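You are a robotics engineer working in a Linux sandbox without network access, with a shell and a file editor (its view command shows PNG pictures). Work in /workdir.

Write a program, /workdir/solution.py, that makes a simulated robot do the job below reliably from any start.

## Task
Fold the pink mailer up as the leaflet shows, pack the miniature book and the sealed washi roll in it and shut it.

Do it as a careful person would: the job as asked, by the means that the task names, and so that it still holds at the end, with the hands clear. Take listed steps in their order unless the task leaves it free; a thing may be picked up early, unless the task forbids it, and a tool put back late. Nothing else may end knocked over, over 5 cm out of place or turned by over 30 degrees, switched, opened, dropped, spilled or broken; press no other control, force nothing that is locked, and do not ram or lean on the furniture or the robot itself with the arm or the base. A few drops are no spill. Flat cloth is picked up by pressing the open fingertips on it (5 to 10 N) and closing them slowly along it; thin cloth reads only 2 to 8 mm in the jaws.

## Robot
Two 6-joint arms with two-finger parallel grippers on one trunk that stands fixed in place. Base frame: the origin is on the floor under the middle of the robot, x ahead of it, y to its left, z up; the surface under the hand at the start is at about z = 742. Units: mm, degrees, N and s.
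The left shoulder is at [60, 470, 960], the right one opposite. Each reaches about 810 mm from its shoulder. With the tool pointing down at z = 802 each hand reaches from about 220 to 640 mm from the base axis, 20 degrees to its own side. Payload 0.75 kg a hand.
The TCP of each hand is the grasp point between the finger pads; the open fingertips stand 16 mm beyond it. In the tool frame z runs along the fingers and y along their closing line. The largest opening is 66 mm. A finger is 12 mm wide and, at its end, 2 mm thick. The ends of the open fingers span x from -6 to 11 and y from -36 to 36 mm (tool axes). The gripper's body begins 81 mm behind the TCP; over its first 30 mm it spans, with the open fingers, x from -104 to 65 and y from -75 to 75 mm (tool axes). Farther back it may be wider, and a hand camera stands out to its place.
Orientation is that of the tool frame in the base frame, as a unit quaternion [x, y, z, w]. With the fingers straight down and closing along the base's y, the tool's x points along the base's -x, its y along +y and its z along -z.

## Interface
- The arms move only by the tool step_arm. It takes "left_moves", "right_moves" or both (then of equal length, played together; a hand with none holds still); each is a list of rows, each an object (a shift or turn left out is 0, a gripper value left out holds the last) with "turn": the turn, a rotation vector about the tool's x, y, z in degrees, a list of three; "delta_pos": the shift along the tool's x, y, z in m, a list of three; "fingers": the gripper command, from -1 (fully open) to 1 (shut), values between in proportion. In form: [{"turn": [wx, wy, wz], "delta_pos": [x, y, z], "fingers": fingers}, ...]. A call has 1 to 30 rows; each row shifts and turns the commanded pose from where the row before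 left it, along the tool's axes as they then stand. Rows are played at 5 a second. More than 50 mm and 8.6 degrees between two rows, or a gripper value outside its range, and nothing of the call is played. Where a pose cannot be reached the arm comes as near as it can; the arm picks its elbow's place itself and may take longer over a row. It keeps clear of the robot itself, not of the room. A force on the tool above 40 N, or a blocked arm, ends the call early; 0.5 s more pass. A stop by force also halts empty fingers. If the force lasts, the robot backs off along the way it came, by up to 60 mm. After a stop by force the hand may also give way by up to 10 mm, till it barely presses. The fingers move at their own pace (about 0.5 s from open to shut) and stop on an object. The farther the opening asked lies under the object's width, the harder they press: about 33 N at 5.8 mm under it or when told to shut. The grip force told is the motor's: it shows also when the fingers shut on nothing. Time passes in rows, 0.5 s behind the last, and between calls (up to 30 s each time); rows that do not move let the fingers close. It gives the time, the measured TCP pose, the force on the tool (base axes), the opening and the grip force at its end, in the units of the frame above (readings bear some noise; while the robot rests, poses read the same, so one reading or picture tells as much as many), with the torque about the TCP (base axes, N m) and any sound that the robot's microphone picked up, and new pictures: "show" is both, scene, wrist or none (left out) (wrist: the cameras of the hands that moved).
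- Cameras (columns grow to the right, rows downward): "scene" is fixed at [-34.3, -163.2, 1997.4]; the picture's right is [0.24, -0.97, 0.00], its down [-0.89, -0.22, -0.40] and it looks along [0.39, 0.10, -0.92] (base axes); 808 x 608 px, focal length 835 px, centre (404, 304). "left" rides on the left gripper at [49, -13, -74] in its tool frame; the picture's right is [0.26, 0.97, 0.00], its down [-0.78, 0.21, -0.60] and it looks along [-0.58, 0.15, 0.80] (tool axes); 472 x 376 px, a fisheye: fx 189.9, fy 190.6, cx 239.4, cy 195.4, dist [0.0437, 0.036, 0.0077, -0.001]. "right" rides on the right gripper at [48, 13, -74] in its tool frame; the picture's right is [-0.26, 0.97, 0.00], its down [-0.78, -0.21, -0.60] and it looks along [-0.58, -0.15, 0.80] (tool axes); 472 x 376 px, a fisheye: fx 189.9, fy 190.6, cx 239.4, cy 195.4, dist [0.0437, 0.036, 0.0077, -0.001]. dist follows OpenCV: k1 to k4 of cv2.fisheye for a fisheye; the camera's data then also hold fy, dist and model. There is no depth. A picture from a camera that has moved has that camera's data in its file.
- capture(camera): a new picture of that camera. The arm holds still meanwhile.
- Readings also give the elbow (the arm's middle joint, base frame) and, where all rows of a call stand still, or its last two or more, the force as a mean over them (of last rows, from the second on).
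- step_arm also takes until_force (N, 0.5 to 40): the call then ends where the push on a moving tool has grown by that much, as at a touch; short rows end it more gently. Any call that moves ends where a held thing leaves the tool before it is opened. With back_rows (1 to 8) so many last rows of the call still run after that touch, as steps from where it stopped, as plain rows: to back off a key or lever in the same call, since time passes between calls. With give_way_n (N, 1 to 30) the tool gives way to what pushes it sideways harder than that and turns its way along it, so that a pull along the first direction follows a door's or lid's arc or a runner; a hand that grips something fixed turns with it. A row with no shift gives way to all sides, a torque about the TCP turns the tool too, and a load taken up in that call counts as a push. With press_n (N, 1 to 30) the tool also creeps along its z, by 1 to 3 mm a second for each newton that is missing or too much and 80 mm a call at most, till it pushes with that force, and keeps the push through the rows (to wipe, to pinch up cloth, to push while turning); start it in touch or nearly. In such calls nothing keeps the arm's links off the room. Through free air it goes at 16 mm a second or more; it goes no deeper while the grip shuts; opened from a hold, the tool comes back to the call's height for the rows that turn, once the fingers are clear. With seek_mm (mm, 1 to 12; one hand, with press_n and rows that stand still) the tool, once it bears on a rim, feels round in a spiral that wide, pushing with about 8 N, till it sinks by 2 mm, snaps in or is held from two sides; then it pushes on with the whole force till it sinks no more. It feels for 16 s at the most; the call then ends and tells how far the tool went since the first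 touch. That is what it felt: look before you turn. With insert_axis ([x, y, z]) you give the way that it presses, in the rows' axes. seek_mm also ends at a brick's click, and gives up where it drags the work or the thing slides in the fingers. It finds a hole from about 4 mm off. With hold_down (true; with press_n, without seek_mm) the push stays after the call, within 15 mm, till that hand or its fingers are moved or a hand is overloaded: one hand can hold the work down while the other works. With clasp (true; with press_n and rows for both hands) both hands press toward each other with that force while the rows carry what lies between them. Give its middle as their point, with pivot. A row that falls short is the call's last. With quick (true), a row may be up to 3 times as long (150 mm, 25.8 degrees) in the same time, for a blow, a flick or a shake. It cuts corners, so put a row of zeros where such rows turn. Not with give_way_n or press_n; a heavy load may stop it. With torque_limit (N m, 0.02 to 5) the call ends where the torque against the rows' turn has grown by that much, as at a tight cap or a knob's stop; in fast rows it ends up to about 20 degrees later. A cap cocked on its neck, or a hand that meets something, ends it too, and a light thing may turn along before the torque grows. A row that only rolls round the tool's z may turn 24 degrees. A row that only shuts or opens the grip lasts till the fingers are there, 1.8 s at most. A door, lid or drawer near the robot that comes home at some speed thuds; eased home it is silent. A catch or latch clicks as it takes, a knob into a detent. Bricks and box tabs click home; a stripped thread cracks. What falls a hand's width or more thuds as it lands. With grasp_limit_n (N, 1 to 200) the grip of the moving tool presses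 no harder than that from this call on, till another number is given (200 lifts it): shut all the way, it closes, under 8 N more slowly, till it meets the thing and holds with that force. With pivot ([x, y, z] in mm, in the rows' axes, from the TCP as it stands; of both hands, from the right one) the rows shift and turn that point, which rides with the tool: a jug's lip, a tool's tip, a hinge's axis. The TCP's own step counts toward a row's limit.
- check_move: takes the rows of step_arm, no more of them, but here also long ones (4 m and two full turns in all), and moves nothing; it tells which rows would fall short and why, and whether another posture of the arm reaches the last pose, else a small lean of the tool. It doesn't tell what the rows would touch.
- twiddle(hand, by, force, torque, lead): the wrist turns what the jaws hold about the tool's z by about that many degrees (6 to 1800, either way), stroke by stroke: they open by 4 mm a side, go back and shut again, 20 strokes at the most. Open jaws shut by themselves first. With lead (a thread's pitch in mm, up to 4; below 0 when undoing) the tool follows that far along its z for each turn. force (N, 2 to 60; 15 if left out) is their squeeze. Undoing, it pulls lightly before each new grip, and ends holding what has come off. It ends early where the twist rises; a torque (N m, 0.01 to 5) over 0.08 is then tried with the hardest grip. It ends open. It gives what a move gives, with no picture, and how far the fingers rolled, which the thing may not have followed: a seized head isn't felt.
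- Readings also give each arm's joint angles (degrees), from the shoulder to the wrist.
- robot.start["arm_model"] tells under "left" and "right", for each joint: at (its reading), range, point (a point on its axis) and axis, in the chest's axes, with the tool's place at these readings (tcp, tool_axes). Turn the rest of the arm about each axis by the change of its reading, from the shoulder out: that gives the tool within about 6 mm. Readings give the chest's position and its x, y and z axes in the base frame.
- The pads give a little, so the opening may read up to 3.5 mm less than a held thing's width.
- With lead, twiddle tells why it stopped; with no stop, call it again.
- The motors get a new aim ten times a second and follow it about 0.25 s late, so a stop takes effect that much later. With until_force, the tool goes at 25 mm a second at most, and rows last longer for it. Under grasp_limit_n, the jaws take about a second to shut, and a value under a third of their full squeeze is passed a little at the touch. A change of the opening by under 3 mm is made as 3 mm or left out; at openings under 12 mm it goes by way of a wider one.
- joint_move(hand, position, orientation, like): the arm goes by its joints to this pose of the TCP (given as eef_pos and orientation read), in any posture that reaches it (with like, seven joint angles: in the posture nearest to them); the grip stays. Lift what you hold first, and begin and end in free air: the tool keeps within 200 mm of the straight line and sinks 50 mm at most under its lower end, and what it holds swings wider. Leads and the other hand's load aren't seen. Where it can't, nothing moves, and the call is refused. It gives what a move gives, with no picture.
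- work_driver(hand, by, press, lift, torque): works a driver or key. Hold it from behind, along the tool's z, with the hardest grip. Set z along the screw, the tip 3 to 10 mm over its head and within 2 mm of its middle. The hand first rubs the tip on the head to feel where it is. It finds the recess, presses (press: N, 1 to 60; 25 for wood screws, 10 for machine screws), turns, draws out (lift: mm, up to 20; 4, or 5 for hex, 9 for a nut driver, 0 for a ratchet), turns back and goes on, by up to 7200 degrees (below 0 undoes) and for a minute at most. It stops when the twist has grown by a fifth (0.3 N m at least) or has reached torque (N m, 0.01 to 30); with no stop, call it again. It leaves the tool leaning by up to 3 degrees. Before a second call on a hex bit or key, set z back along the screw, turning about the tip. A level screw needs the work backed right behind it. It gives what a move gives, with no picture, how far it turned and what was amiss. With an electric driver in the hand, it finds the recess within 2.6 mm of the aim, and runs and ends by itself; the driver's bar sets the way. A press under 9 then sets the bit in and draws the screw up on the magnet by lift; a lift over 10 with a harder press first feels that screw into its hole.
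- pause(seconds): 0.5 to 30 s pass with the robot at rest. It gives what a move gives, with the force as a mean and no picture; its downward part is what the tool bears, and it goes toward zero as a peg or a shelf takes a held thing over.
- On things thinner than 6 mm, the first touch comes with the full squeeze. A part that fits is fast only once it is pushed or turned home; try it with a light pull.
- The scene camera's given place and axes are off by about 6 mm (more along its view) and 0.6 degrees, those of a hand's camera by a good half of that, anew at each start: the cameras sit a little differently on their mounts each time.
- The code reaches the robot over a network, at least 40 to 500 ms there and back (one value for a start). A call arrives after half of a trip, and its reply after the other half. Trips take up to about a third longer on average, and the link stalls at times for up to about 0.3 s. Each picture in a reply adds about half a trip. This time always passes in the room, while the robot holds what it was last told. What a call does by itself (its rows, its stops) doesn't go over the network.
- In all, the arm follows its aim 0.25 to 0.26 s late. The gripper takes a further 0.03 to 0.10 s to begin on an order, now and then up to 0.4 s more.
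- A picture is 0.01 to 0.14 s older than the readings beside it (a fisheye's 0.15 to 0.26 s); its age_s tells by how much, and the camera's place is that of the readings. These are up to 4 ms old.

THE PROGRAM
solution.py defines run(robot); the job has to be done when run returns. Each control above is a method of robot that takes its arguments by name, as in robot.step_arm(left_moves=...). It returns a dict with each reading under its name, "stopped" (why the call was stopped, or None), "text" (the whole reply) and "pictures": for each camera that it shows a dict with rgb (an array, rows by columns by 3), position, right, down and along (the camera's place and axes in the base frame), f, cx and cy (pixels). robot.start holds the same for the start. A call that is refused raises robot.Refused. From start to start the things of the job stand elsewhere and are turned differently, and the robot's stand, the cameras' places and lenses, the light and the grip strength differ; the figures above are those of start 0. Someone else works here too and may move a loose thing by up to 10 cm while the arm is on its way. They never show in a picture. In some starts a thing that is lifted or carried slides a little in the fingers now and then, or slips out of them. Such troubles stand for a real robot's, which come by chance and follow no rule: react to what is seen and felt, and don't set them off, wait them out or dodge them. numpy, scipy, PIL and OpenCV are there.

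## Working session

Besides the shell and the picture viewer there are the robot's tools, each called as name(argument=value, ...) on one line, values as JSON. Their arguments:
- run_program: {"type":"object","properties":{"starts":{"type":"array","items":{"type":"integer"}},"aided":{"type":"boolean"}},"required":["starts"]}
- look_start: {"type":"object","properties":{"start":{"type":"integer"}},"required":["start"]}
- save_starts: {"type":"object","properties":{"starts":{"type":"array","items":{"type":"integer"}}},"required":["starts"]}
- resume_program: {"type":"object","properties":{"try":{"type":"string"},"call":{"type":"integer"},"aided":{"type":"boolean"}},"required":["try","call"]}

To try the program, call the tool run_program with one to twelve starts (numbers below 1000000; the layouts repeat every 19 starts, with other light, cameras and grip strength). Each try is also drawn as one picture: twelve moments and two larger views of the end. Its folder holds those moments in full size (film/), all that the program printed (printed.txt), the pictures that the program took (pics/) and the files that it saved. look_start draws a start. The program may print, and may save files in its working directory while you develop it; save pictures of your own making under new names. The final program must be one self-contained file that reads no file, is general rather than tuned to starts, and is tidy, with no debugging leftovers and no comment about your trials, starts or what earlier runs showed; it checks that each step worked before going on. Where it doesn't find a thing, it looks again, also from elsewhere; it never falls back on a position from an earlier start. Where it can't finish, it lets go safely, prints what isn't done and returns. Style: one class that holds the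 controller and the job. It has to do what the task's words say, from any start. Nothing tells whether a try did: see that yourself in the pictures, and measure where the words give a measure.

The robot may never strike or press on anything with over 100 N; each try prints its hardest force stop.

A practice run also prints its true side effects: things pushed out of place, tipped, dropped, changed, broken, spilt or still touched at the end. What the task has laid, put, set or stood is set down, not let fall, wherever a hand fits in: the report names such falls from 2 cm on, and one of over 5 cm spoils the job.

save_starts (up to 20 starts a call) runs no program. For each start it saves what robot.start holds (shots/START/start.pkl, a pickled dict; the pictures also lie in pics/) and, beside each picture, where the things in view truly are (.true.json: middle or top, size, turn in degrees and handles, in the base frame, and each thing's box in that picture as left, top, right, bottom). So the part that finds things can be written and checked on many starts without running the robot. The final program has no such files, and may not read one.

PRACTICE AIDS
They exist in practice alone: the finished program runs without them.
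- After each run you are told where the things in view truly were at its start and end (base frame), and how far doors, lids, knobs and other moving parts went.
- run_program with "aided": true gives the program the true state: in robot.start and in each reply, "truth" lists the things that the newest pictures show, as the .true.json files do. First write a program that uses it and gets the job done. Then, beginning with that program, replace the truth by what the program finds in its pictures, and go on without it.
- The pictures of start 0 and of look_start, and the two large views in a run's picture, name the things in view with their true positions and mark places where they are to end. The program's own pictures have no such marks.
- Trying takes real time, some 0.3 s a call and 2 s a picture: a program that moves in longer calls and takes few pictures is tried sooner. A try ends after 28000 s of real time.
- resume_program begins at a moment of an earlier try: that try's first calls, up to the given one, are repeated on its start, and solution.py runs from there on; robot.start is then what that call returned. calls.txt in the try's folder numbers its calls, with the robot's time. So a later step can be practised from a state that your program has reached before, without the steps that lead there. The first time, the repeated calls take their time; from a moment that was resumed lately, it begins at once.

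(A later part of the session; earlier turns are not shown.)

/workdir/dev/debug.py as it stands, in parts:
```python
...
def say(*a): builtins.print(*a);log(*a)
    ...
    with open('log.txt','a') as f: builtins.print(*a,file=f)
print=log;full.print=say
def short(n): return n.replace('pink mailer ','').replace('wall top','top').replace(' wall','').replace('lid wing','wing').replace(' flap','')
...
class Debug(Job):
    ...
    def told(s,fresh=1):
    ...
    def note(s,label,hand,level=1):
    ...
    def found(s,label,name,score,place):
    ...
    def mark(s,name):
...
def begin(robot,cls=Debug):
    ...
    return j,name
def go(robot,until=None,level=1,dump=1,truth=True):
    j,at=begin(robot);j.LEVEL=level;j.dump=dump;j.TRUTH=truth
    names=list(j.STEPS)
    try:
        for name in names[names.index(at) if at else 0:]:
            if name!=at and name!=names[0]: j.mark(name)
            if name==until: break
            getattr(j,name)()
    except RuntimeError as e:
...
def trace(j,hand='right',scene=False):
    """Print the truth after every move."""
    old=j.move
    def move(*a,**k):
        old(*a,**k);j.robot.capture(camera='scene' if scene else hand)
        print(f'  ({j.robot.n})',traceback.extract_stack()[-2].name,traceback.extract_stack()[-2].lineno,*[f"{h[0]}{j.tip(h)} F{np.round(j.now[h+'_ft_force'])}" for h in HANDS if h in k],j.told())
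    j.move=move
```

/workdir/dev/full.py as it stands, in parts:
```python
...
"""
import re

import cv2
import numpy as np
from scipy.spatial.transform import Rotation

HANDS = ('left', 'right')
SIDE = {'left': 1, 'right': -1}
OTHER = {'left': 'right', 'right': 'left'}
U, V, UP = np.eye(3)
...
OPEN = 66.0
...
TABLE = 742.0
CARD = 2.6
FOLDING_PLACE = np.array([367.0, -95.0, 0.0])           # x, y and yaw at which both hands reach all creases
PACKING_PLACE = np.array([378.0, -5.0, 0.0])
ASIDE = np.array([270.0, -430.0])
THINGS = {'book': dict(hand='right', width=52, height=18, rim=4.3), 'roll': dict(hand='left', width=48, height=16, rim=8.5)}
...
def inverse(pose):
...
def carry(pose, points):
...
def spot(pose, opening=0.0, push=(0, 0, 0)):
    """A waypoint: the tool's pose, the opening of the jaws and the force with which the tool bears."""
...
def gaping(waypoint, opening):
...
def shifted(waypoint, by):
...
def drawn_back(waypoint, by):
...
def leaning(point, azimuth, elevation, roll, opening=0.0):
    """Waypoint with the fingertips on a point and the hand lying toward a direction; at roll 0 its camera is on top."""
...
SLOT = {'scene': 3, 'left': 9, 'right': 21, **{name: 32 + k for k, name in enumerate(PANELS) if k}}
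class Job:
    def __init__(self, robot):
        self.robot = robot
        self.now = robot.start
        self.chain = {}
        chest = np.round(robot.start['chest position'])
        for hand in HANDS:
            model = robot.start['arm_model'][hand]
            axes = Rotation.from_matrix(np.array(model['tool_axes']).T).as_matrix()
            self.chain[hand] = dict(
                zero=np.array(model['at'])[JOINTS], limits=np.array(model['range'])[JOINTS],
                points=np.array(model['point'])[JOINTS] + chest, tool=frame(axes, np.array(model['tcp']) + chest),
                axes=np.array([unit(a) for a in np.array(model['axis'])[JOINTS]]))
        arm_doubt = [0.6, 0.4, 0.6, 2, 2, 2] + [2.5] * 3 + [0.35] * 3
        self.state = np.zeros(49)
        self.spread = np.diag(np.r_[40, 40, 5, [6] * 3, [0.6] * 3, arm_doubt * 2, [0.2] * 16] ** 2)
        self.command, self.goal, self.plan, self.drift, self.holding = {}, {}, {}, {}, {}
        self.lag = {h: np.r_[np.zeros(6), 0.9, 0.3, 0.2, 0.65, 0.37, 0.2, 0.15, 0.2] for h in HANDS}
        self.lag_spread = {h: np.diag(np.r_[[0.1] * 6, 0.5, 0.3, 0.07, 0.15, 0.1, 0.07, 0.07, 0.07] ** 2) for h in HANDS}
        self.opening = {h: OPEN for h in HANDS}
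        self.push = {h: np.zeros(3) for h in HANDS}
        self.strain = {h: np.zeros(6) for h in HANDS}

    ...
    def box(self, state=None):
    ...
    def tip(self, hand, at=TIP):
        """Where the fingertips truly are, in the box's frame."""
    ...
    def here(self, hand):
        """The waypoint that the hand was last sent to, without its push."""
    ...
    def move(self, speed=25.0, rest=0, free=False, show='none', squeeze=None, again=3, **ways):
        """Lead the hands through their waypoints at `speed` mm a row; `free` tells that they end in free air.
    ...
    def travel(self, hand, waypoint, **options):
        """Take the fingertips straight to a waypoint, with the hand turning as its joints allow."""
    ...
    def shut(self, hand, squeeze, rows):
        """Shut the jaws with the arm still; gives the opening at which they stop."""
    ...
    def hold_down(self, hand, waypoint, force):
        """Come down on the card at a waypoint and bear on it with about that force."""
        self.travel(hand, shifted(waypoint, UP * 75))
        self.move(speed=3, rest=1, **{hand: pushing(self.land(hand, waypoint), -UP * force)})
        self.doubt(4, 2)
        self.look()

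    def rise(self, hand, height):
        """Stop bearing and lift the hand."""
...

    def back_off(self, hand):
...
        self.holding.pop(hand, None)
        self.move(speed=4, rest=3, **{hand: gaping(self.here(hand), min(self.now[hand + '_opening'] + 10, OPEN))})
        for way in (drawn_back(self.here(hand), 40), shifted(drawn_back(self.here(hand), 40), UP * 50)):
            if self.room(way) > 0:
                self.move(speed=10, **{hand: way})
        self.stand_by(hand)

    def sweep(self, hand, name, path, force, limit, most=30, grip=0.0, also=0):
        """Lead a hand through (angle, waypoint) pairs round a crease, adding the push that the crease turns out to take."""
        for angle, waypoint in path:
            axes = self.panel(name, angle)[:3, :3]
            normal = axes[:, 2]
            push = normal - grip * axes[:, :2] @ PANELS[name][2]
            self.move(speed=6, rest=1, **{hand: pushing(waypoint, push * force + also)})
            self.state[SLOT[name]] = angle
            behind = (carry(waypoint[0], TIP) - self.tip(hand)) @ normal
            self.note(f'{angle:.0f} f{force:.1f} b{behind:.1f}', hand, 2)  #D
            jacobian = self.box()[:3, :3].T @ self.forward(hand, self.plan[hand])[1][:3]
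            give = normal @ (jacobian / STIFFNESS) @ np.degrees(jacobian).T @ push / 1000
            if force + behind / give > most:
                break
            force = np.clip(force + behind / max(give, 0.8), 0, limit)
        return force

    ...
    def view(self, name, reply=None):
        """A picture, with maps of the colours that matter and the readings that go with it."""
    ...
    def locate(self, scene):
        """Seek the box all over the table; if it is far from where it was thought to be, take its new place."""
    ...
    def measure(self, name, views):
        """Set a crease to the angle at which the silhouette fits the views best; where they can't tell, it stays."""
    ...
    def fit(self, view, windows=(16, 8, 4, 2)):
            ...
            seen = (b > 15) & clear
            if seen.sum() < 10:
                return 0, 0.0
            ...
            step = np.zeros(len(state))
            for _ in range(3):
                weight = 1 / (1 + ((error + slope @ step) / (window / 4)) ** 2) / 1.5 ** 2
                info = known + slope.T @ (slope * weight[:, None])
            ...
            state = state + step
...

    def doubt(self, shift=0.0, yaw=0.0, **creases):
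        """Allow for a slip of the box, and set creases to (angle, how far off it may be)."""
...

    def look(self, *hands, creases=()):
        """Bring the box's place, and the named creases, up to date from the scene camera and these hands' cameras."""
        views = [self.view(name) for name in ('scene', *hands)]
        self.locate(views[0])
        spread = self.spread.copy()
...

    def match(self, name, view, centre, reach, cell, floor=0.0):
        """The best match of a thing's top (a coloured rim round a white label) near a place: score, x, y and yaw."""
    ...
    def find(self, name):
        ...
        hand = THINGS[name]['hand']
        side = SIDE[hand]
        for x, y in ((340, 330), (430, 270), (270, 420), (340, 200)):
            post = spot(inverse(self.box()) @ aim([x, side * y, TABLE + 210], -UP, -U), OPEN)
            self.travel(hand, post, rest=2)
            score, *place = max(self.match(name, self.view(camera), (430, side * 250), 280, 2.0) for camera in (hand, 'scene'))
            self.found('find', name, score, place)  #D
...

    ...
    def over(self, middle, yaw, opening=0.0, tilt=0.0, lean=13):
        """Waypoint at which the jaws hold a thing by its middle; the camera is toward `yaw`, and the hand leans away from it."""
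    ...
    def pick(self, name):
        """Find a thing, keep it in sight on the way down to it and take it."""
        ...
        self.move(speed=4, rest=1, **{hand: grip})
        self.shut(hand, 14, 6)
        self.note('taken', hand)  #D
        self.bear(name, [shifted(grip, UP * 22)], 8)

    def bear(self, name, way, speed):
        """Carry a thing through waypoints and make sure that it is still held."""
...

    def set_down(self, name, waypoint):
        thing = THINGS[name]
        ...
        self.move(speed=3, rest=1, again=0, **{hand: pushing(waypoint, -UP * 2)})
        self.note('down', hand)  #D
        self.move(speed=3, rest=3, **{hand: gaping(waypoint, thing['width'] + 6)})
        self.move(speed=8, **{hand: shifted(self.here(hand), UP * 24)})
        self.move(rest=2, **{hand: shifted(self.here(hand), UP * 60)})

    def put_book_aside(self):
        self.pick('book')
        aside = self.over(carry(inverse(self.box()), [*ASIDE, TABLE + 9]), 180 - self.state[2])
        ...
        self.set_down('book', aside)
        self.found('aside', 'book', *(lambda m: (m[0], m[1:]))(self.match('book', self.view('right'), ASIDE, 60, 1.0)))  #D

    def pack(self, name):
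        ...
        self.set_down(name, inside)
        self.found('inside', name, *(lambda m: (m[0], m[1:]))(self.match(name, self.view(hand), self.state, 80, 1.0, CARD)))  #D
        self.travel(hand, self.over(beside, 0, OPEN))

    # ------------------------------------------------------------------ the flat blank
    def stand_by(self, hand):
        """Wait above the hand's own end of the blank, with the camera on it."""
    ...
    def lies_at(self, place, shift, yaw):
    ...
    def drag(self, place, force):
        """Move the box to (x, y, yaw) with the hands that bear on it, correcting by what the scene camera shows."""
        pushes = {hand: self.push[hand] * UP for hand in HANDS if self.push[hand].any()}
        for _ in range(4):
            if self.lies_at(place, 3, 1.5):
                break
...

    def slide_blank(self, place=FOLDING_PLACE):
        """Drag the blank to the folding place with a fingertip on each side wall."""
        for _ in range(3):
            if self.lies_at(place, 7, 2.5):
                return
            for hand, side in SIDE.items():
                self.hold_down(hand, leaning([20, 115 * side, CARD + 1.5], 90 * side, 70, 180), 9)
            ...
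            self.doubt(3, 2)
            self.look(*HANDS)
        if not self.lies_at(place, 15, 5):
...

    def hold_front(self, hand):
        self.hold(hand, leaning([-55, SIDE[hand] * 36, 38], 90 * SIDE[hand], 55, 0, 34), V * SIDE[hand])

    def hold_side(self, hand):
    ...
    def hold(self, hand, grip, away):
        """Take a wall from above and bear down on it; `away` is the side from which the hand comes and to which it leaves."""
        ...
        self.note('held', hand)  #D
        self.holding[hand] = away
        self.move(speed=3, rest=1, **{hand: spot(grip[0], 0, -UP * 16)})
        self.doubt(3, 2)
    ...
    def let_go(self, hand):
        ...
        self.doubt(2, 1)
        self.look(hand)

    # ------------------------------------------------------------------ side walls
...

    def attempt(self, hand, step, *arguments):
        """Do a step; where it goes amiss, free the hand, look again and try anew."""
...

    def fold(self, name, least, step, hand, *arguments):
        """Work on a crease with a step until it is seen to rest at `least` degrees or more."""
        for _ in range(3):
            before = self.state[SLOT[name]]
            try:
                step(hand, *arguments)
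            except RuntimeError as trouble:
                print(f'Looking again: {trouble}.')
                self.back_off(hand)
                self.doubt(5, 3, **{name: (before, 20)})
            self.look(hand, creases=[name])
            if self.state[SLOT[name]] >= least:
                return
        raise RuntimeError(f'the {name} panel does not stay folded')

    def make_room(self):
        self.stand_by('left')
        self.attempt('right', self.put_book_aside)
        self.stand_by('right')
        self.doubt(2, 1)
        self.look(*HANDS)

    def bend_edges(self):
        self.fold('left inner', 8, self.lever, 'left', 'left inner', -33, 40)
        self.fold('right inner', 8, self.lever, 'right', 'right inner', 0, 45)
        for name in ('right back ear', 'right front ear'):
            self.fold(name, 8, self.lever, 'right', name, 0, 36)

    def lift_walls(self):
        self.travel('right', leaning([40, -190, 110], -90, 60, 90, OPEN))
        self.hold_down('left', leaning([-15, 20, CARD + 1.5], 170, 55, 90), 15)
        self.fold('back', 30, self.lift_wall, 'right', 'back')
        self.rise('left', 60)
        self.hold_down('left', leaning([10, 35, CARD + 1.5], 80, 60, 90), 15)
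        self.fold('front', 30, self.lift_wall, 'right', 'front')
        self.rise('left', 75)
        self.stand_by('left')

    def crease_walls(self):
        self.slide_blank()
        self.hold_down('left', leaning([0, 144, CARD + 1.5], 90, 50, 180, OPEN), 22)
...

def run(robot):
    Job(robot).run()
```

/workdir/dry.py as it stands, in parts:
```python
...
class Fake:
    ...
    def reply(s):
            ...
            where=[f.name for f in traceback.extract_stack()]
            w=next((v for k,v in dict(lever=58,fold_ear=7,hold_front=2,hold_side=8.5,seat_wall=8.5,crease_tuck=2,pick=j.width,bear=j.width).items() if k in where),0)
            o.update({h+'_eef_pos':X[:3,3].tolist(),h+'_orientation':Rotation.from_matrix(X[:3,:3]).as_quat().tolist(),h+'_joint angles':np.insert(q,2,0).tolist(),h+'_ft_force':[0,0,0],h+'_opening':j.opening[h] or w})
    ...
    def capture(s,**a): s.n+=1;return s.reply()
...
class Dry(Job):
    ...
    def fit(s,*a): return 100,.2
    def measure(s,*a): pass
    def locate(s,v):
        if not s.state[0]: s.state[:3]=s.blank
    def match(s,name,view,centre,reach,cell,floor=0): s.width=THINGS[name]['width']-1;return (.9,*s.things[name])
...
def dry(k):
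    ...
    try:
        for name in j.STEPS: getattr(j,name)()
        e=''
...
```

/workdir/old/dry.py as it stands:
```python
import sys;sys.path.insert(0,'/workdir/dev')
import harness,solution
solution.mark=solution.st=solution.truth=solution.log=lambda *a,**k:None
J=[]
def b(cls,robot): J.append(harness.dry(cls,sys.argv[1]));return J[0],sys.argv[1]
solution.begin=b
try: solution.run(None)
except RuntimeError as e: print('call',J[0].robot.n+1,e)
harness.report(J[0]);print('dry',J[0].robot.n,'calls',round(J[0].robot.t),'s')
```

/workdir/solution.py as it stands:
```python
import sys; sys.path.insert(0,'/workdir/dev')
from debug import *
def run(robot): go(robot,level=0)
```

View /workdir/runs/064_start1/film.png

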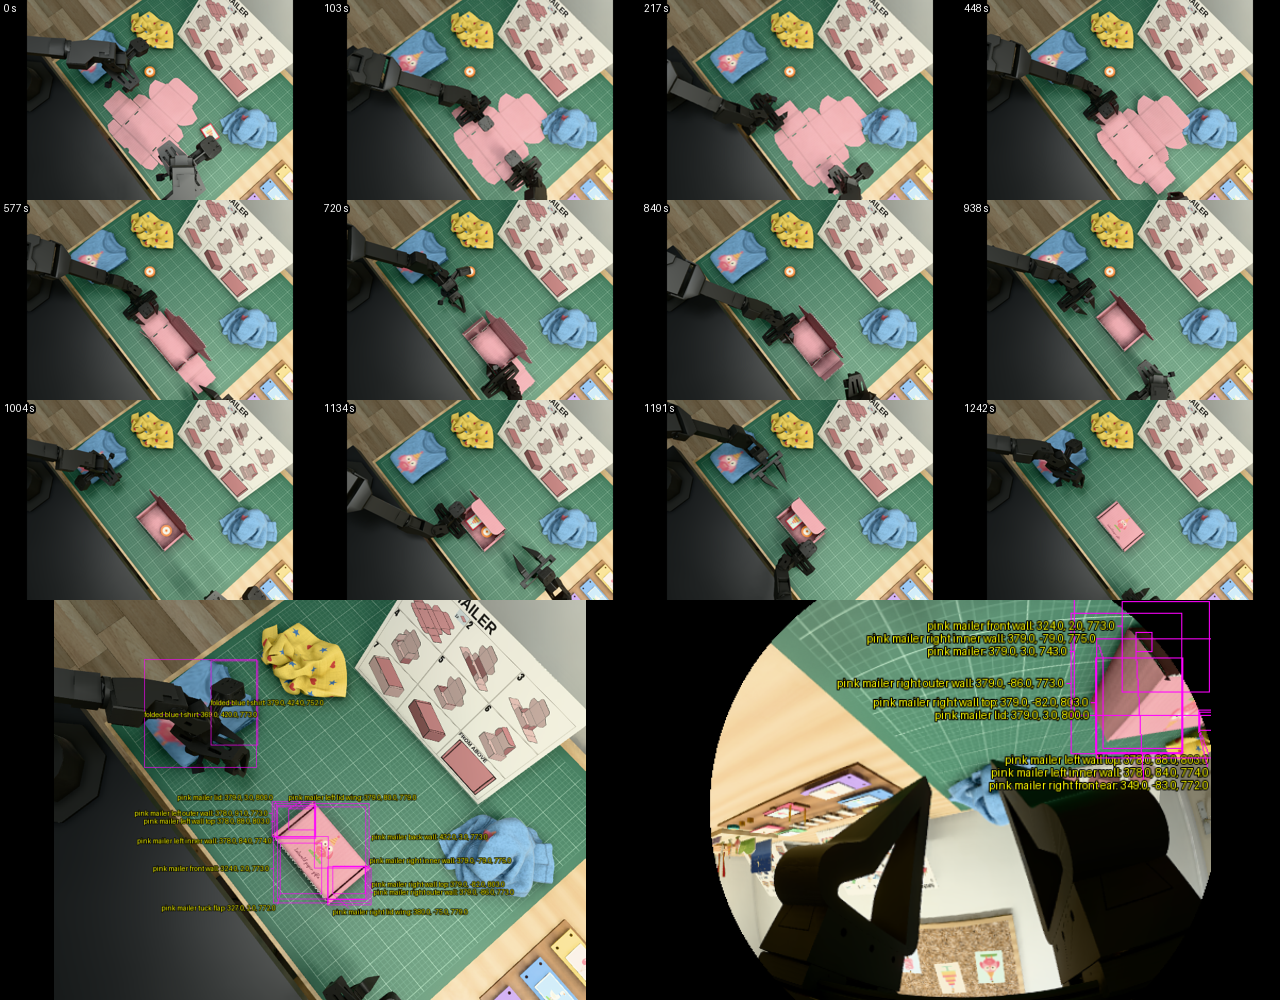

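```bash
cd /workdir; python3 - <<'EOF'
s=open('dev/full.py').read()
def rep(a,b,n=1):
    global s
    assert s.count(a)==n,(a,s.count(a))
    s=s.replace(a,b)
def between(a,b,new):
    global s
    i=s.index(a);k=s.index(b,i);s=s[:i]+new+s[k:]
between("    def look(self, *hands","        self.locate(views[0])",'''    def look(self, *creases):
        """Bring the box's place, and the named creases, up to date from the scene camera and those of the free hands."""
        views = [self.view(name) for name in ('scene', *(hand for hand in HANDS if not self.push[hand].any()))]
''')
s=s.replace("self.look(*HANDS)","self.look()").replace("self.look(hand)\n","self.look()\n")
rep("if self.lies_at(place, 3, 1.5):","if self.lies_at(place, 5, 2 if len(pushes) > 1 else 3):")
rep("        for _ in range(4):\n            if self.lies_at(place, 5","        for _ in range(3):\n            if self.lies_at(place, 5")
between("    def back_off(self, hand):","    def sweep(self",'''    def back_off(self, hand):
        """Let go, draw the fingers back the way they point and wait beside the box."""
        self.holding.pop(hand, None)
        slack = gaping(self.here(hand), min(self.now[hand + '_opening'] + 10, OPEN))
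        for waypoint, speed in ((slack, 4), (drawn_back(slack, 40), 10), (shifted(drawn_back(slack, 40), UP * 50), 15)):
            with suppress(RuntimeError):
                self.move(speed=speed, rest=2, **{hand: waypoint})
        self.stand_by(hand)

''')
rep("import re\n","import re\nfrom contextlib import suppress\n")
rep("self.command, self.goal, self.plan, self.drift, self.holding = {}, {}, {}, {}, {}","self.command, self.goal, self.plan, self.drift, self.holding, self.taken = {}, {}, {}, {}, {}, {}")
rep("""        self.shut(hand, 14, 6)
""","""        self.taken[name] = self.box() @ grip[0]
        self.shut(hand, 14, 6)
""")
between("    def bear(self, name","    def set_down",'''    def grasps(self, name):
        thing = THINGS[name]
        return name in self.taken and abs(self.now[thing['hand'] + '_opening'] - thing['width'] + 1) < 4

    def bear(self, name, way, speed):
        """Carry a thing through waypoints and make sure that it is still held."""
        hand = THINGS[name]['hand']
        self.opening[hand] = 0.0
        for waypoint in way:
            self.travel(hand, gaping(waypoint, 0), speed=speed, again=0)
            if not self.grasps(name):
                raise RuntimeError(f'the {name} is not in the jaws')

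''')
rep("""        self.note('down', hand)  #D
""","""        self.note('down', hand)  #D
        del self.taken[name]
""")
rep("""    def put_book_aside(self):
""",'''    def put_back(self, name):
        """Return a thing that is in the jaws to where it was taken."""
        hand = THINGS[name]['hand']
        grip = spot(inverse(self.box()) @ self.taken[name])
        self.bear(name, [shifted(self.here(hand), UP * max(0, 85 - self.tip(hand)[2])), shifted(grip, UP * 80)], 15)
        self.set_down(name, grip)

    def put_book_aside(self):
        self.stand_by('left')
''')
rep("""        self.found('aside', 'book', *(lambda m: (m[0], m[1:]))(self.match('book', self.view('right'), ASIDE, 60, 1.0)))  #D
""","""        self.stand_by('right')
        self.doubt(2, 1)
        self.look()

    def inside(self, name):
        \"\"\"Whether a thing is seen to lie within the box.\"\"\"
        views = [self.view(camera) for camera in (THINGS[name]['hand'], 'scene')]
        score, *place = max(self.match(name, view, self.state, 70, 1.0, CARD) for view in views)
        self.found('inside', name, score, place)  #D
        u, v, _ = carry(inverse(self.box()), [*place[:2], TABLE])
        return score > 0.38 and abs(u) < 40 and abs(v) < 65
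""")
rep("""        self.found('inside', name, *(lambda m: (m[0], m[1:]))(self.match(name, self.view(hand), self.state, 80, 1.0, CARD)))  #D
        self.travel(hand, self.over(beside, 0, OPEN))
""","""        seen = self.inside(name)
        self.travel(hand, self.over(beside, 0, OPEN))
        if not seen:
            raise RuntimeError(f'the {name} is not to be seen in the box')
""")
rep("""        side = SIDE[hand]
        self.pick(name)
""","""        side = SIDE[hand]
        if self.inside(name):
            return
        self.pick(name)
""")
between("    def attempt(self","\n\ndef run(robot)",'''    def fold(self, name, least, step, hand, *arguments):
        """Work on a crease with a step until it is seen to rest at `least` degrees or more."""
        place = self.state[:3].copy()
        for _ in range(2):
            before = self.state[SLOT[name]]
            if before >= least or not self.lies_at(place, 25, 10):
                break
            try:
                step(hand, *arguments)
            except RuntimeError as trouble:
                print(f'At the {name} panel: {trouble}.')
                self.doubt(5, 3, **{name: (before, 20)})
                self.back_off(hand)
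            self.look(name)
        if self.state[SLOT[name]] < least:
            raise RuntimeError(f'the {name} panel does not stay folded')

    def bend_edges(self):
        self.slide_blank()
        self.fold('left inner', 8, self.lever, 'left', 'left inner', -33, 40)
        self.fold('right inner', 8, self.lever, 'right', 'right inner', 0, 45)

    def lift_walls(self):
        walls = [wall for wall in ('back', 'front') if self.state[SLOT[wall]] < 30]
        self.slide_blank(22, 5)
        for wall in walls:
            self.fold(f'right {wall} ear', 8, self.lever, 'right', f'right {wall} ear', 0, 36)
        self.travel('right', leaning([40, -190, 110], -90, 60, 90, OPEN))
        holds = {'back': leaning([-15, 20, CARD + 1.5], 170, 55, 90), 'front': leaning([10, 35, CARD + 1.5], 80, 60, 90)}
        for wall in walls:
            self.hold_down('left', holds[wall], 15)
            self.fold(wall, 30, self.lift_wall, 'right', wall)
            self.rise('left', 70)
        self.stand_by('left')

    def crease_walls(self):
        self.slide_blank()
        self.hold_side_flap()
        self.fold('back', 76, self.crease_back_wall, 'right')
        self.fold('front', 76, self.crease_front_wall, 'right')

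    def hold_side_flap(self):
        if not self.push['left'].any():
            self.hold_down('left', leaning([0, 144, CARD + 1.5], 90, 50, 180, OPEN), 22)

    def right_ears(self):
        self.hold_side_flap()
        for wall in ('back', 'front'):
            self.fold(f'right {wall} ear', 65, self.fold_ear, 'right', wall)
        self.rise('left', 90)
        self.doubt(3, 2)
        self.look()

    def left_ears(self):
        self.hold_front('right', FOLDING_PLACE - [0, 8, 0])
        for wall in ('back', 'front'):
            self.fold(f'left {wall} ear', 65, self.fold_ear, 'left', wall)

    def side_wall(self, hand):
        self.hold_front(OTHER[hand], FOLDING_PLACE + [0, -8 if hand == 'left' else 25, 0])
        self.fold(f'{hand} outer', 25, self.raise_wall, hand)
        self.fold(f'{hand} top', 25, self.crease_top, hand)
        self.fold(f'{hand} outer', 80, self.seat_wall, hand)
        if hand == 'right':
            self.drag(PACKING_PLACE, 3)
        self.let_go(OTHER[hand])

    def crease_flaps(self, hand):
        self.hold_side(OTHER[hand])
        self.fold('tuck', 55, self.crease_tuck, hand)
        self.fold(f'{hand} wing', 75, self.crease_wing, hand)
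        self.let_go(OTHER[hand])

    def close(self):
        self.stand_by('right')
        self.fold('lid', 84, self.shut_lid, 'left')

    def free_hands(self):
        """Put down whatever is held and take both hands away from the box."""
        for name, thing in THINGS.items():
            with suppress(RuntimeError, self.robot.Refused):
                if self.grasps(name):
                    self.put_back(name)
                self.taken.pop(name, None)
                self.back_off(thing['hand'])

    def stages(self):
        return (('find the blank', self.calibrate), ('move the book out of the way', self.put_book_aside),
                ('bend the edges of the blank', self.bend_edges), ('lift the front and back walls', self.lift_walls),
                ('stand them up', self.crease_walls), ('turn in the right ears', self.right_ears),
                ('turn in the left ears', self.left_ears), ('lock the left wall', self.side_wall, 'left'),
                ('lock the right wall', self.side_wall, 'right'), ('pack the roll', self.pack, 'roll'),
                ('pack the book', self.pack, 'book'), ('fold the tuck and right wing', self.crease_flaps, 'right'),
                ('fold the left wing', self.crease_flaps, 'left'), ('shut the lid', self.close))

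    def attempt(self, step, *arguments):
        """Do a stage of the job; where it goes amiss, free the hands, look again and try anew. Tells whether it worked."""
        for tries in range(3):
            try:
                if tries:
                    self.doubt(5, 3)
                    self.look()
                step(*arguments)
                return True
            except (RuntimeError, self.robot.Refused) as trouble:
                print(f'Trouble: {trouble}.')
                self.free_hands()
        return False

    def run(self):
        stages = self.stages()
        for k, (_, *step) in enumerate(stages):
            if not self.attempt(*step):
                print('Not done: ' + '; '.join(stage[0] for stage in stages[k:]) + '.')
                return
        print('The mailer is folded, packed and shut.')
''')
rep('''    def slide_blank(self, place=FOLDING_PLACE):
        """Drag the blank to the folding place with a fingertip on each side wall."""
        for _ in range(3):
            if self.lies_at(place, 7, 2.5):
                return
''','''    def slide_blank(self, shift=8, yaw=2.5):
        """Drag the blank to the folding place, with a fingertip on each side wall, unless it lies that near."""
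        place = FOLDING_PLACE
        for _ in range(3):
            if self.lies_at(place, shift, yaw):
                return
''')
rep('''    def hold_front(self, hand):
        self.hold(hand, leaning([-55, SIDE[hand] * 36, 38], 90 * SIDE[hand], 55, 0, 34), V * SIDE[hand])
''','''    def hold_front(self, hand, place):
        if hand not in self.holding:
            self.hold(hand, leaning([-55, SIDE[hand] * 36, 38], 90 * SIDE[hand], 55, 0, 34), V * SIDE[hand])
        self.drag(place, 3)
''')
rep("""        self.holding[hand] = away
""","""        if not 0.8 < self.now[hand + '_opening'] < 12:
            raise RuntimeError('the wall is not in the jaws')
        self.holding[hand] = away
""")
rep("""        if self.inside(name):
            return
""","""        if self.inside(name):
            return
        self.stand_by(OTHER[hand])
""")
open('dev/full.py','w').write(s)

s=open('dev/debug.py').read()
i=s.index("def go(robot");k=s.index("def trace(")
s=s[:i]+'''NAMES='cal aside bend lift crease rears lears lwall rwall roll book rflaps lflaps close'.split()
def go(robot,until=None,level=0,dump=1,truth=True,once=False):
    j,at=begin(robot);j.LEVEL=level;j.dump=dump;j.TRUTH=truth
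    for name,(_,*step) in list(zip(NAMES,j.stages()))[NAMES.index(at) if at else 0:]:
        if name!=at and name!=NAMES[0]: j.mark(name)
        if name==until: break
        if once:
            try: step[0](*step[1:])
            except RuntimeError as e: say('FAILED',e,[f.name for f in traceback.extract_tb(e.__traceback__)][1:]);break
        elif not j.attempt(*step): say('GAVE UP at',name);break
    j.robot.capture(camera='scene');j.shown={};say('END',j.told())
'''+s[k:]
s=s.replace("print=log;full.print=say","print=log;full.print=lambda *a:(log if 'left the tool' in str(a) and 'STOPPED' in str(a) else say)(*a)")
open('dev/debug.py','w').write(s)
s=open('dry.py').read()
s=s.replace("for name in j.STEPS: getattr(j,name)()","for _,step,*a in j.stages(): step(*a)")
s=s.replace("hold_front=2,hold_side=8.5","hold=2")
s=s.replace("    def measure(s,*a): pass\n","    def measure(s,*a): pass\n    def inside(s,name): return np.hypot(*(np.array(s.things[name][:2])-s.state[:2]))<60\n")
open('dry.py','w').write(s)
open('build.py','w').write('''import re
s=open('/workdir/dev/full.py').read()
s=''.join(l for l in s.splitlines(True) if not l.rstrip().endswith('#D'))
open('/workdir/solution.py','w').write(s);compile(s,'solution.py','exec');print(len(s.splitlines()),'lines; longest',max(map(len,s.splitlines())))
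''')
EOF
export OMP_NUM_THREADS=1; python3 dry.py 1 18 -c; python3 -m pyflakes dev/full.py 2>&1 | head
```

```text
lever l x min (184, 1) n 2
lift_wall.unwind r Rw min (0, 1) n 2
crease_back_wall.sweep r Rw min (0, 1) n 2
fold_ear r Rw min (0, 1) n 2
fold_ear l Lw min (0, 1) n 2
seat_wall hands min (10, 1) n 2
raise_wall r Rw min (2, 1) n 2
raise_wall r tuck min (2, 1) n 2
set_down l front min (8, 1) n 2
set_down r front min (8, 1) n 2
set_down r Li min (9, 1) n 2
shut_lid l tuck min (0, 1) n 2
calls 441 time 874
python3.13: No module named pyflakes
```

```bash
cd /workdir; cat > drv.py <<'EOF'
import sys; sys.path.insert(0,'/workdir/dev')
from debug import *
def run(robot): go(robot)
EOF
cp drv.py solution.py
```

```text
(no output)
```

run_program(starts=[0,2,3,4], aided=true)

```text
start 0: the program ran to its end; ended at 1003 s after 583 calls; force stops 1, the hardest at 57 N; side effects: none; picture: runs/065_start0/film.png
truly, at the start (base frame, mm): pink mailer middle [341.0, 9.0, 743.0], turned -105.0 degrees; miniature book middle [458.0, -277.0, 751.0], turned -5.0 degrees; pink mailer inside top [345.0, 8.0, 745.0], turned -105.0 degrees; sealed washi roll middle [524.0, 143.0, 750.0], turned -107.0 degrees; pink mailer left front ear middle [289.0, 135.0, 743.0], turned to -0.0 degrees (shut 90.0, open 0.0); pink mailer left outer wall middle [371.0, 123.0, 743.0], turned to -0.0 degrees (shut 90.0, open 0.0); pink mailer left wall top middle [379.0, 155.0, 743.0], turned to 0.0 degrees (shut 90.0, open 0.0); pink mailer left inner wall middle [387.0, 186.0, 743.0], turned to 0.0 degrees (shut 90.0, open 0.0); pink mailer right inner wall middle [294.0, -168.0, 743.0], turned to 0.0 degrees (shut 90.0, open 0.0); pink mailer right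 wall top middle [303.0, -137.0, 743.0], turned to 0.0 degrees (shut 90.0, open 0.0); pink mailer right back ear middle [393.0, -117.0, 743.0], turned to 0.0 degrees (shut 90.0, open 0.0); folded blue t-shirt middle [369.0, 320.0, 773.0], turned -89.0 degrees; pink mailer front wall middle [260.0, 30.0, 743.0], turned to 0.0 degrees (shut 90.0, open 0.0); pink mailer right outer wall middle [311.0, -105.0, 743.0], turned to -0.0 degrees (shut 90.0, open 0.0); pink mailer left back ear middle [448.0, 93.0, 743.0], turned to 0.0 degrees (shut 90.0, open 0.0); pink mailer right lid wing middle [476.0, -128.0, 743.0], turned to 0.0 degrees (shut 90.0, open 0.0)
truly, at the end (base frame, mm): pink mailer middle [358.0, 4.0, 743.0], turned -88.0 degrees; miniature book middle [358.0, 31.0, 754.0], turned 95.0 degrees; pink mailer inside top [362.0, 4.0, 745.0], turned -88.0 degrees; sealed washi roll middle [364.0, -24.0, 753.0], turned 15.0 degrees; folded blue t-shirt middle [369.0, 320.0, 773.0], turned -89.0 degrees; pink mailer left wall top middle [353.0, 128.0, 794.0], turned to 47.2 degrees (shut 90.0, open 0.0); folded blue t-shirt middle [379.0, 324.0, 752.0], turned -91.0 degrees; pink mailer left lid wing middle [410.0, 105.0, 855.0], turned to 0.4 degrees (shut 90.0, open 0.0); pink mailer left inner wall middle [354.0, 100.0, 805.0], turned to 64.2 degrees (shut 90.0, open 0.0); pink mailer left outer wall middle [354.0, 110.0, 767.0], turned to 52.0 degrees (shut 90.0, open 0.0); pink mailer left front ear middle [324.0, 87.0, 772.0], turned to 92.1 degrees (shut 90.0, open 0.0); pink mailer left back ear middle [385.0, 89.0, 772.0], turned to 92.2 degrees (shut 90.0, open 0.0); pink mailer right lid wing middle [418.0, -92.0, 855.0], turned to 1.2 degrees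 (shut 90.0, open 0.0); pink mailer lid middle [414.0, 6.0, 855.0], turned to -0.2 degrees (shut 90.0, open 0.0); pink mailer tuck flap middle [416.0, 6.0, 933.0], turned to -0.0 degrees (shut 90.0, open 0.0); pink mailer right wall top middle [362.0, -81.0, 803.0], turned to 80.0 degrees (shut 90.0, open 0.0)
truly, parts that move: pink mailer left front ear turns from 90 (shut) to 0 (open) degrees: -0 at the start, -26.2 to 172 on the way, 92.1 at the end; pink mailer left outer wall turns from 90 (shut) to 0 (open) degrees: -0 at the start, -0.3 to 91.2 on the way, 52 at the end; pink mailer left wall top turns from 90 (shut) to 0 (open) degrees: 0 at the start, 0 to 90.7 on the way, 47.2 at the end; pink mailer left inner wall turns from 90 (shut) to 0 (open) degrees: 0 at the start, 0 to 110.5 on the way, 64.2 at the end; pink mailer right inner wall turns from 90 (shut) to 0 (open) degrees: 0 at the start, -0.2 to 110.1 on the way, 99.2 at the end; pink mailer right wall top turns from 90 (shut) to 0 (open) degrees: 0 at the start, -1.5 to 90.1 on the way, 80 at the end; pink mailer right back ear turns from 90 (shut) to 0 (open) degrees: 0 at the start, -28.5 to 172 on the way, 89.5 at the end; pink mailer front wall turns from 90 (shut) to 0 (open) degrees: 0 at the start, 0 to 148.9 on the way, 89.9 at the end
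aside 10; bend 34; lift 94; crease 176; rears 246; lears 284; lwall 329; rwall 387; roll 474; book 508; rflaps 542; Trouble: the wall is not in the jaws.
Trouble: the wall is not in the jaws.
Trouble: the wall is not in the jaws.
   STOPPED stopped in row 1 (left hand): the force on the tool passed its limit at 57 N (the readings
GAVE UP at rflaps
END Lfe=92 Lbe=92 Lo=52 Lt=47 Li=64 Rt=80 @358,4 y2

start 2: the program ran to its end; ended at 1180 s after 630 calls; force stops 0; side effects: none; picture: runs/065_start2/film.png
truly, at the start (base frame, mm): pink mailer middle [308.0, -104.0, 743.0], turned -69.0 degrees; miniature book middle [392.0, -404.0, 751.0], turned 53.0 degrees; pink mailer inside top [312.0, -102.0, 745.0], turned -69.0 degrees; sealed washi roll middle [551.0, 99.0, 750.0], turned -120.0 degrees; pink mailer left back ear middle [346.0, 27.0, 743.0], turned to 0.0 degrees (shut 90.0, open 0.0); pink mailer back wall middle [386.0, -73.0, 743.0], turned to -0.0 degrees (shut 90.0, open 0.0); pink mailer left outer wall middle [266.0, 7.0, 743.0], turned to -0.0 degrees (shut 90.0, open 0.0); pink mailer left lid wing middle [428.0, 48.0, 743.0], turned to 0.0 degrees (shut 90.0, open 0.0); pink mailer left wall top middle [254.0, 37.0, 743.0], turned to 0.0 degrees (shut 90.0, open 0.0); pink mailer lid middle [463.0, -44.0, 743.0], turned to -0.0 degrees (shut 90.0, open 0.0); pink mailer left inner wall middle [242.0, 67.0, 743.0], turned to 0.0 degrees (shut 90.0, open 0.0); pink mailer left front ear middle [193.0, -32.0, 743.0], turned to -0.0 degrees (shut 90.0, open 0.0); pink mailer front wall middle [231.0, -133.0, 743.0], turned to 0.0 degrees (shut 90.0, open 0.0); pink mailer tuck flap middle [536.0, -16.0, 743.0], turned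 to -0.0 degrees (shut 90.0, open 0.0); pink mailer right back ear middle [424.0, -175.0, 743.0], turned to 0.0 degrees (shut 90.0, open 0.0); pink mailer right lid wing middle [499.0, -136.0, 743.0], turned to 0.0 degrees (shut 90.0, open 0.0)
truly, at the end (base frame, mm): folded blue t-shirt middle [369.0, 270.0, 773.0], turned -89.0 degrees; folded blue t-shirt middle [379.0, 274.0, 752.0], turned -91.0 degrees; pink mailer left wall top middle [373.0, 73.0, 803.0], turned to 81.5 degrees (shut 90.0, open 0.0); pink mailer left outer wall middle [373.0, 77.0, 773.0], turned to 89.6 degrees (shut 90.0, open 0.0); pink mailer left inner wall middle [373.0, 70.0, 775.0], turned to 97.7 degrees (shut 90.0, open 0.0); pink mailer left lid wing middle [374.0, 66.0, 779.0], turned to 89.0 degrees (shut 90.0, open 0.0); pink mailer right wall top middle [373.0, -97.0, 803.0], turned to 79.9 degrees (shut 90.0, open 0.0); pink mailer lid middle [373.0, -12.0, 800.0], turned to 91.5 degrees (shut 90.0, open 0.0); pink mailer right outer wall middle [373.0, -100.0, 773.0], turned to 89.6 degrees (shut 90.0, open 0.0); pink mailer right front ear middle [342.0, -97.0, 772.0], turned to 89.5 degrees (shut 90.0, open 0.0); pink mailer front wall middle [318.0, -12.0, 773.0], turned to 89.3 degrees (shut 90.0, open 0.0); pink mailer tuck flap middle [321.0, -12.0, 772.0], turned to 88.1 degrees (shut 90.0, open 0.0); pink mailer right inner wall middle [373.0, -93.0, 775.0], turned to 99.3 degrees (shut 90.0, open 0.0); pink mailer right lid wing middle [374.0, -89.0, 779.0], turned to 89.0 degrees (shut 90.0, open 0.0); pink mailer back wall middle [426.0, -12.0, 773.0], turned to 91.0 degrees (shut 90.0, open 0.0); yellow napkin middle [612.0, 233.0, 766.0], its own corners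 [[638.0, 330.0, 768.0], [605.0, 228.0, 742.0], [666.0, 134.0, 742.0], [679.0, 299.0, 742.0]], 29% lying open
truly, parts that move: pink mailer left back ear turns from 90 (shut) to 0 (open) degrees: 0 at the start, -32 to 172 on the way, 89.5 at the end; pink mailer back wall turns from 90 (shut) to 0 (open) degrees: -0 at the start, -0 to 150.3 on the way, 91 at the end; pink mailer left outer wall turns from 90 (shut) to 0 (open) degrees: -0 at the start, -0.3 to 90.9 on the way, 89.6 at the end; pink mailer left lid wing turns from 90 (shut) to 0 (open) degrees: 0 at the start, 0 to 164.4 on the way, 89 at the end; pink mailer left wall top turns from 90 (shut) to 0 (open) degrees: 0 at the start, 0 to 91.9 on the way, 81.5 at the end; pink mailer lid turns from 90 (shut) to 0 (open) degrees: -0 at the start, -1.7 to 91.5 on the way, 91.5 at the end; pink mailer left inner wall turns from 90 (shut) to 0 (open) degrees: 0 at the start, -0.1 to 110.6 on the way, 97.7 at the end; pink mailer left front ear turns from 90 (shut) to 0 (open) degrees: -0 at the start, -27.8 to 172 on the way, 89.5 at the end
aside 10; bend 40; lift 96; crease 178; rears 248; lears 289; lwall 334; rwall 392; roll 465; book 499; rflaps 539; lflaps 578; close 608; END front=89 back=91 lid=92 tuck=88 Lw=89 Lo=90 Lt=82 Li=98 Rfe=90 Rw=89 Ro=90 Rt=80 Ri=99

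start 3: the program ran to its end; ended at 1104 s after 620 calls; force stops 0; side effects: none; picture: runs/065_start3/film.png
truly, at the start (base frame, mm): pink mailer middle [300.0, -2.0, 743.0], turned -72.0 degrees; miniature book middle [436.0, -261.0, 751.0], turned 31.0 degrees; pink mailer inside top [303.0, 0.0, 745.0], turned -72.0 degrees; sealed washi roll middle [512.0, 220.0, 750.0], turned -93.0 degrees; pink mailer right inner wall middle [357.0, -176.0, 743.0], turned to 0.0 degrees (shut 90.0, open 0.0); pink mailer right wall top middle [347.0, -145.0, 743.0], turned to 0.0 degrees (shut 90.0, open 0.0); pink mailer right outer wall middle [336.0, -114.0, 743.0], turned to -0.0 degrees (shut 90.0, open 0.0); pink mailer left back ear middle [344.0, 127.0, 743.0], turned to 0.0 degrees (shut 90.0, open 0.0); pink mailer left outer wall middle [263.0, 111.0, 743.0], turned to -0.0 degrees (shut 90.0, open 0.0); pink mailer left wall top middle [253.0, 142.0, 743.0], turned to 0.0 degrees (shut 90.0, open 0.0); pink mailer right back ear middle [411.0, -79.0, 743.0], turned to 0.0 degrees (shut 90.0, open 0.0); pink mailer right front ear middle [255.0, -130.0, 743.0], turned to -0.0 degrees (shut 90.0, open 0.0); pink mailer left lid wing middle [427.0, 144.0, 743.0], turned to 0.0 degrees (shut 90.0, open 0.0); pink mailer left inner wall middle [243.0, 172.0, 743.0], turned to 0.0 degrees (shut 90.0, open 0.0); pink mailer back wall middle [379.0, 24.0, 743.0], turned to -0.0 degrees (shut 90.0, open 0.0); pink mailer lid middle [457.0, 50.0, 743.0], turned to -0.0 degrees (shut 90.0, open 0.0)
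truly, at the end (base frame, mm): pink mailer left wall top middle [377.0, 76.0, 803.0], turned to 82.5 degrees (shut 90.0, open 0.0); pink mailer left outer wall middle [377.0, 80.0, 773.0], turned to 89.6 degrees (shut 90.0, open 0.0); folded blue t-shirt middle [369.0, 370.0, 773.0], turned -89.0 degrees; pink mailer left inner wall middle [377.0, 73.0, 774.0], turned to 96.7 degrees (shut 90.0, open 0.0); pink mailer left lid wing middle [378.0, 68.0, 779.0], turned to 89.4 degrees (shut 90.0, open 0.0); folded blue t-shirt middle [379.0, 374.0, 752.0], turned -91.0 degrees; pink mailer lid middle [375.0, -9.0, 800.0], turned to 91.5 degrees (shut 90.0, open 0.0); pink mailer right wall top middle [371.0, -94.0, 803.0], turned to 80.4 degrees (shut 90.0, open 0.0); pink mailer front wall middle [320.0, -7.0, 773.0], turned to 89.3 degrees (shut 90.0, open 0.0); pink mailer tuck flap middle [323.0, -7.0, 772.0], turned to 88.1 degrees (shut 90.0, open 0.0); pink mailer right outer wall middle [371.0, -97.0, 773.0], turned to 89.6 degrees (shut 90.0, open 0.0); pink mailer right front ear middle [341.0, -93.0, 772.0], turned to 89.5 degrees (shut 90.0, open 0.0); pink mailer right inner wall middle [371.0, -90.0, 775.0], turned to 98.8 degrees (shut 90.0, open 0.0); pink mailer back wall middle [427.0, -11.0, 773.0], turned to 91.0 degrees (shut 90.0, open 0.0); pink mailer right lid wing middle [372.0, -86.0, 779.0], turned to 89.0 degrees (shut 90.0, open 0.0); purple album page middle [474.0, -555.0, 756.0], turned -90.0 degrees
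truly, parts that move: pink mailer right inner wall turns from 90 (shut) to 0 (open) degrees: 0 at the start, 0 to 109.7 on the way, 98.8 at the end; pink mailer right wall top turns from 90 (shut) to 0 (open) degrees: 0 at the start, -1.7 to 94.6 on the way, 80.4 at the end; pink mailer right outer wall turns from 90 (shut) to 0 (open) degrees: -0 at the start, -6.1 to 90.5 on the way, 89.6 at the end; pink mailer left back ear turns from 90 (shut) to 0 (open) degrees: 0 at the start, -29.9 to 172 on the way, 89.5 at the end; pink mailer left outer wall turns from 90 (shut) to 0 (open) degrees: -0 at the start, -0.6 to 91.2 on the way, 89.6 at the end; pink mailer left wall top turns from 90 (shut) to 0 (open) degrees: 0 at the start, -0.1 to 94.3 on the way, 82.5 at the end; pink mailer right back ear turns from 90 (shut) to 0 (open) degrees: 0 at the start, -30.3 to 172 on the way, 89.5 at the end; pink mailer right front ear turns from 90 (shut) to 0 (open) degrees: -0 at the start, -31.1 to 172 on the way, 89.5 at the end
aside 10; bend 34; lift 90; crease 172; rears 242; lears 280; lwall 325; rwall 384; roll 459; book 493; rflaps 527; lflaps 566; close 596; END front=89 back=91 lid=92 tuck=88 Lw=89 Lo=90 Lt=82 Li=97 Rfe=90 Rw=89 Ro=90 Rt=80 Ri=99

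start 4: the program ran to its end; ended at 1188 s after 622 calls; force stops 0; side effects: none; picture: runs/065_start4/film.png
truly, at the start (base frame, mm): pink mailer middle [354.0, -84.0, 743.0], turned -75.0 degrees; miniature book middle [502.0, -374.0, 751.0], turned 37.0 degrees; pink mailer inside top [358.0, -83.0, 745.0], turned -75.0 degrees; sealed washi roll middle [589.0, 106.0, 750.0], turned -93.0 degrees; pink mailer right inner wall middle [401.0, -261.0, 743.0], turned to 0.0 degrees (shut 90.0, open 0.0); pink mailer right wall top middle [393.0, -230.0, 743.0], turned to 0.0 degrees (shut 90.0, open 0.0); pink mailer right outer wall middle [385.0, -199.0, 743.0], turned to -0.0 degrees (shut 90.0, open 0.0); pink mailer right front ear middle [303.0, -211.0, 743.0], turned to -0.0 degrees (shut 90.0, open 0.0); pink mailer right back ear middle [462.0, -168.0, 743.0], turned to 0.0 degrees (shut 90.0, open 0.0); pink mailer right lid wing middle [540.0, -137.0, 743.0], turned to 0.0 degrees (shut 90.0, open 0.0); blue t-shirt middle [717.0, -386.0, 774.0], its own corners (two of the hem, then the upper outer ends) [[638.0, -390.0, 743.0], [710.0, -382.0, 743.0], [766.0, -484.0, 743.0], [662.0, -309.0, 743.0]], the middle of its top edge [801.0, -408.0, 747.0], 20% lying open; pink mailer front wall middle [274.0, -106.0, 743.0], turned to 0.0 degrees (shut 90.0, open 0.0); pink mailer back wall middle [435.0, -63.0, 743.0], turned to -0.0 degrees (shut 90.0, open 0.0); folded blue t-shirt middle [419.0, 270.0, 773.0], turned -89.0 degrees; folded blue t-shirt middle [429.0, 274.0, 752.0], turned -91.0 degrees; purple album page middle [524.0, -655.0, 756.0], turned -90.0 degrees
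truly, at the end (base frame, mm): folded blue t-shirt middle [419.0, 270.0, 773.0], turned -89.0 degrees; folded blue t-shirt middle [429.0, 274.0, 752.0], turned -91.0 degrees; pink mailer left wall top middle [370.0, 78.0, 803.0], turned to 81.4 degrees (shut 90.0, open 0.0); pink mailer left outer wall middle [370.0, 82.0, 773.0], turned to 89.6 degrees (shut 90.0, open 0.0); pink mailer left inner wall middle [370.0, 75.0, 775.0], turned to 97.9 degrees (shut 90.0, open 0.0); pink mailer left lid wing middle [371.0, 70.0, 779.0], turned to 90.3 degrees (shut 90.0, open 0.0); pink mailer lid middle [371.0, -7.0, 800.0], turned to 91.3 degrees (shut 90.0, open 0.0); pink mailer right wall top middle [371.0, -92.0, 803.0], turned to 79.1 degrees (shut 90.0, open 0.0); pink mailer right outer wall middle [371.0, -95.0, 773.0], turned to 89.6 degrees (shut 90.0, open 0.0); pink mailer front wall middle [316.0, -7.0, 773.0], turned to 89.1 degrees (shut 90.0, open 0.0); pink mailer tuck flap middle [319.0, -7.0, 772.0], turned to 88.2 degrees (shut 90.0, open 0.0); pink mailer right front ear middle [340.0, -92.0, 772.0], turned to 89.5 degrees (shut 90.0, open 0.0); pink mailer right inner wall middle [371.0, -88.0, 775.0], turned to 100.1 degrees (shut 90.0, open 0.0); pink mailer back wall middle [424.0, -7.0, 773.0], turned to 91.2 degrees (shut 90.0, open 0.0); yellow napkin middle [662.0, 233.0, 766.0], its own corners [[688.0, 330.0, 768.0], [655.0, 228.0, 742.0], [716.0, 134.0, 742.0], [729.0, 299.0, 742.0]], 29% lying open; blue t-shirt middle [717.0, -386.0, 774.0], its own corners (two of the hem, then the upper outer ends) [[638.0, -390.0, 743.0], [710.0, -382.0, 743.0], [766.0, -484.0, 743.0], [662.0, -309.0, 743.0]], the middle of its top edge [801.0, -408.0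, 747.0], 20% lying open
truly, parts that move: pink mailer right inner wall turns from 90 (shut) to 0 (open) degrees: 0 at the start, 0 to 110 on the way, 100.1 at the end; pink mailer right wall top turns from 90 (shut) to 0 (open) degrees: 0 at the start, -1.9 to 93.8 on the way, 79.1 at the end; pink mailer right outer wall turns from 90 (shut) to 0 (open) degrees: -0 at the start, -5.9 to 90.5 on the way, 89.6 at the end; pink mailer right front ear turns from 90 (shut) to 0 (open) degrees: -0 at the start, -33.8 to 172 on the way, 89.5 at the end; pink mailer right back ear turns from 90 (shut) to 0 (open) degrees: 0 at the start, -32.5 to 172 on the way, 89.5 at the end; pink mailer right lid wing turns from 90 (shut) to 0 (open) degrees: 0 at the start, -10.6 to 166.8 on the way, 89 at the end; pink mailer front wall turns from 90 (shut) to 0 (open) degrees: 0 at the start, 0 to 151.3 on the way, 89.1 at the end; pink mailer back wall turns from 90 (shut) to 0 (open) degrees: -0 at the start, -0.1 to 150.3 on the way, 91.2 at the end
aside 10; bend 34; lift 90; crease 172; rears 242; lears 280; lwall 325; rwall 384; roll 463; book 497; rflaps 531; lflaps 570; close 600; END front=89 back=91 lid=91 tuck=88 Lw=90 Lo=90 Lt=81 Li=98 Rfe=90 Ro=90 Rt=79 Ri=100
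```

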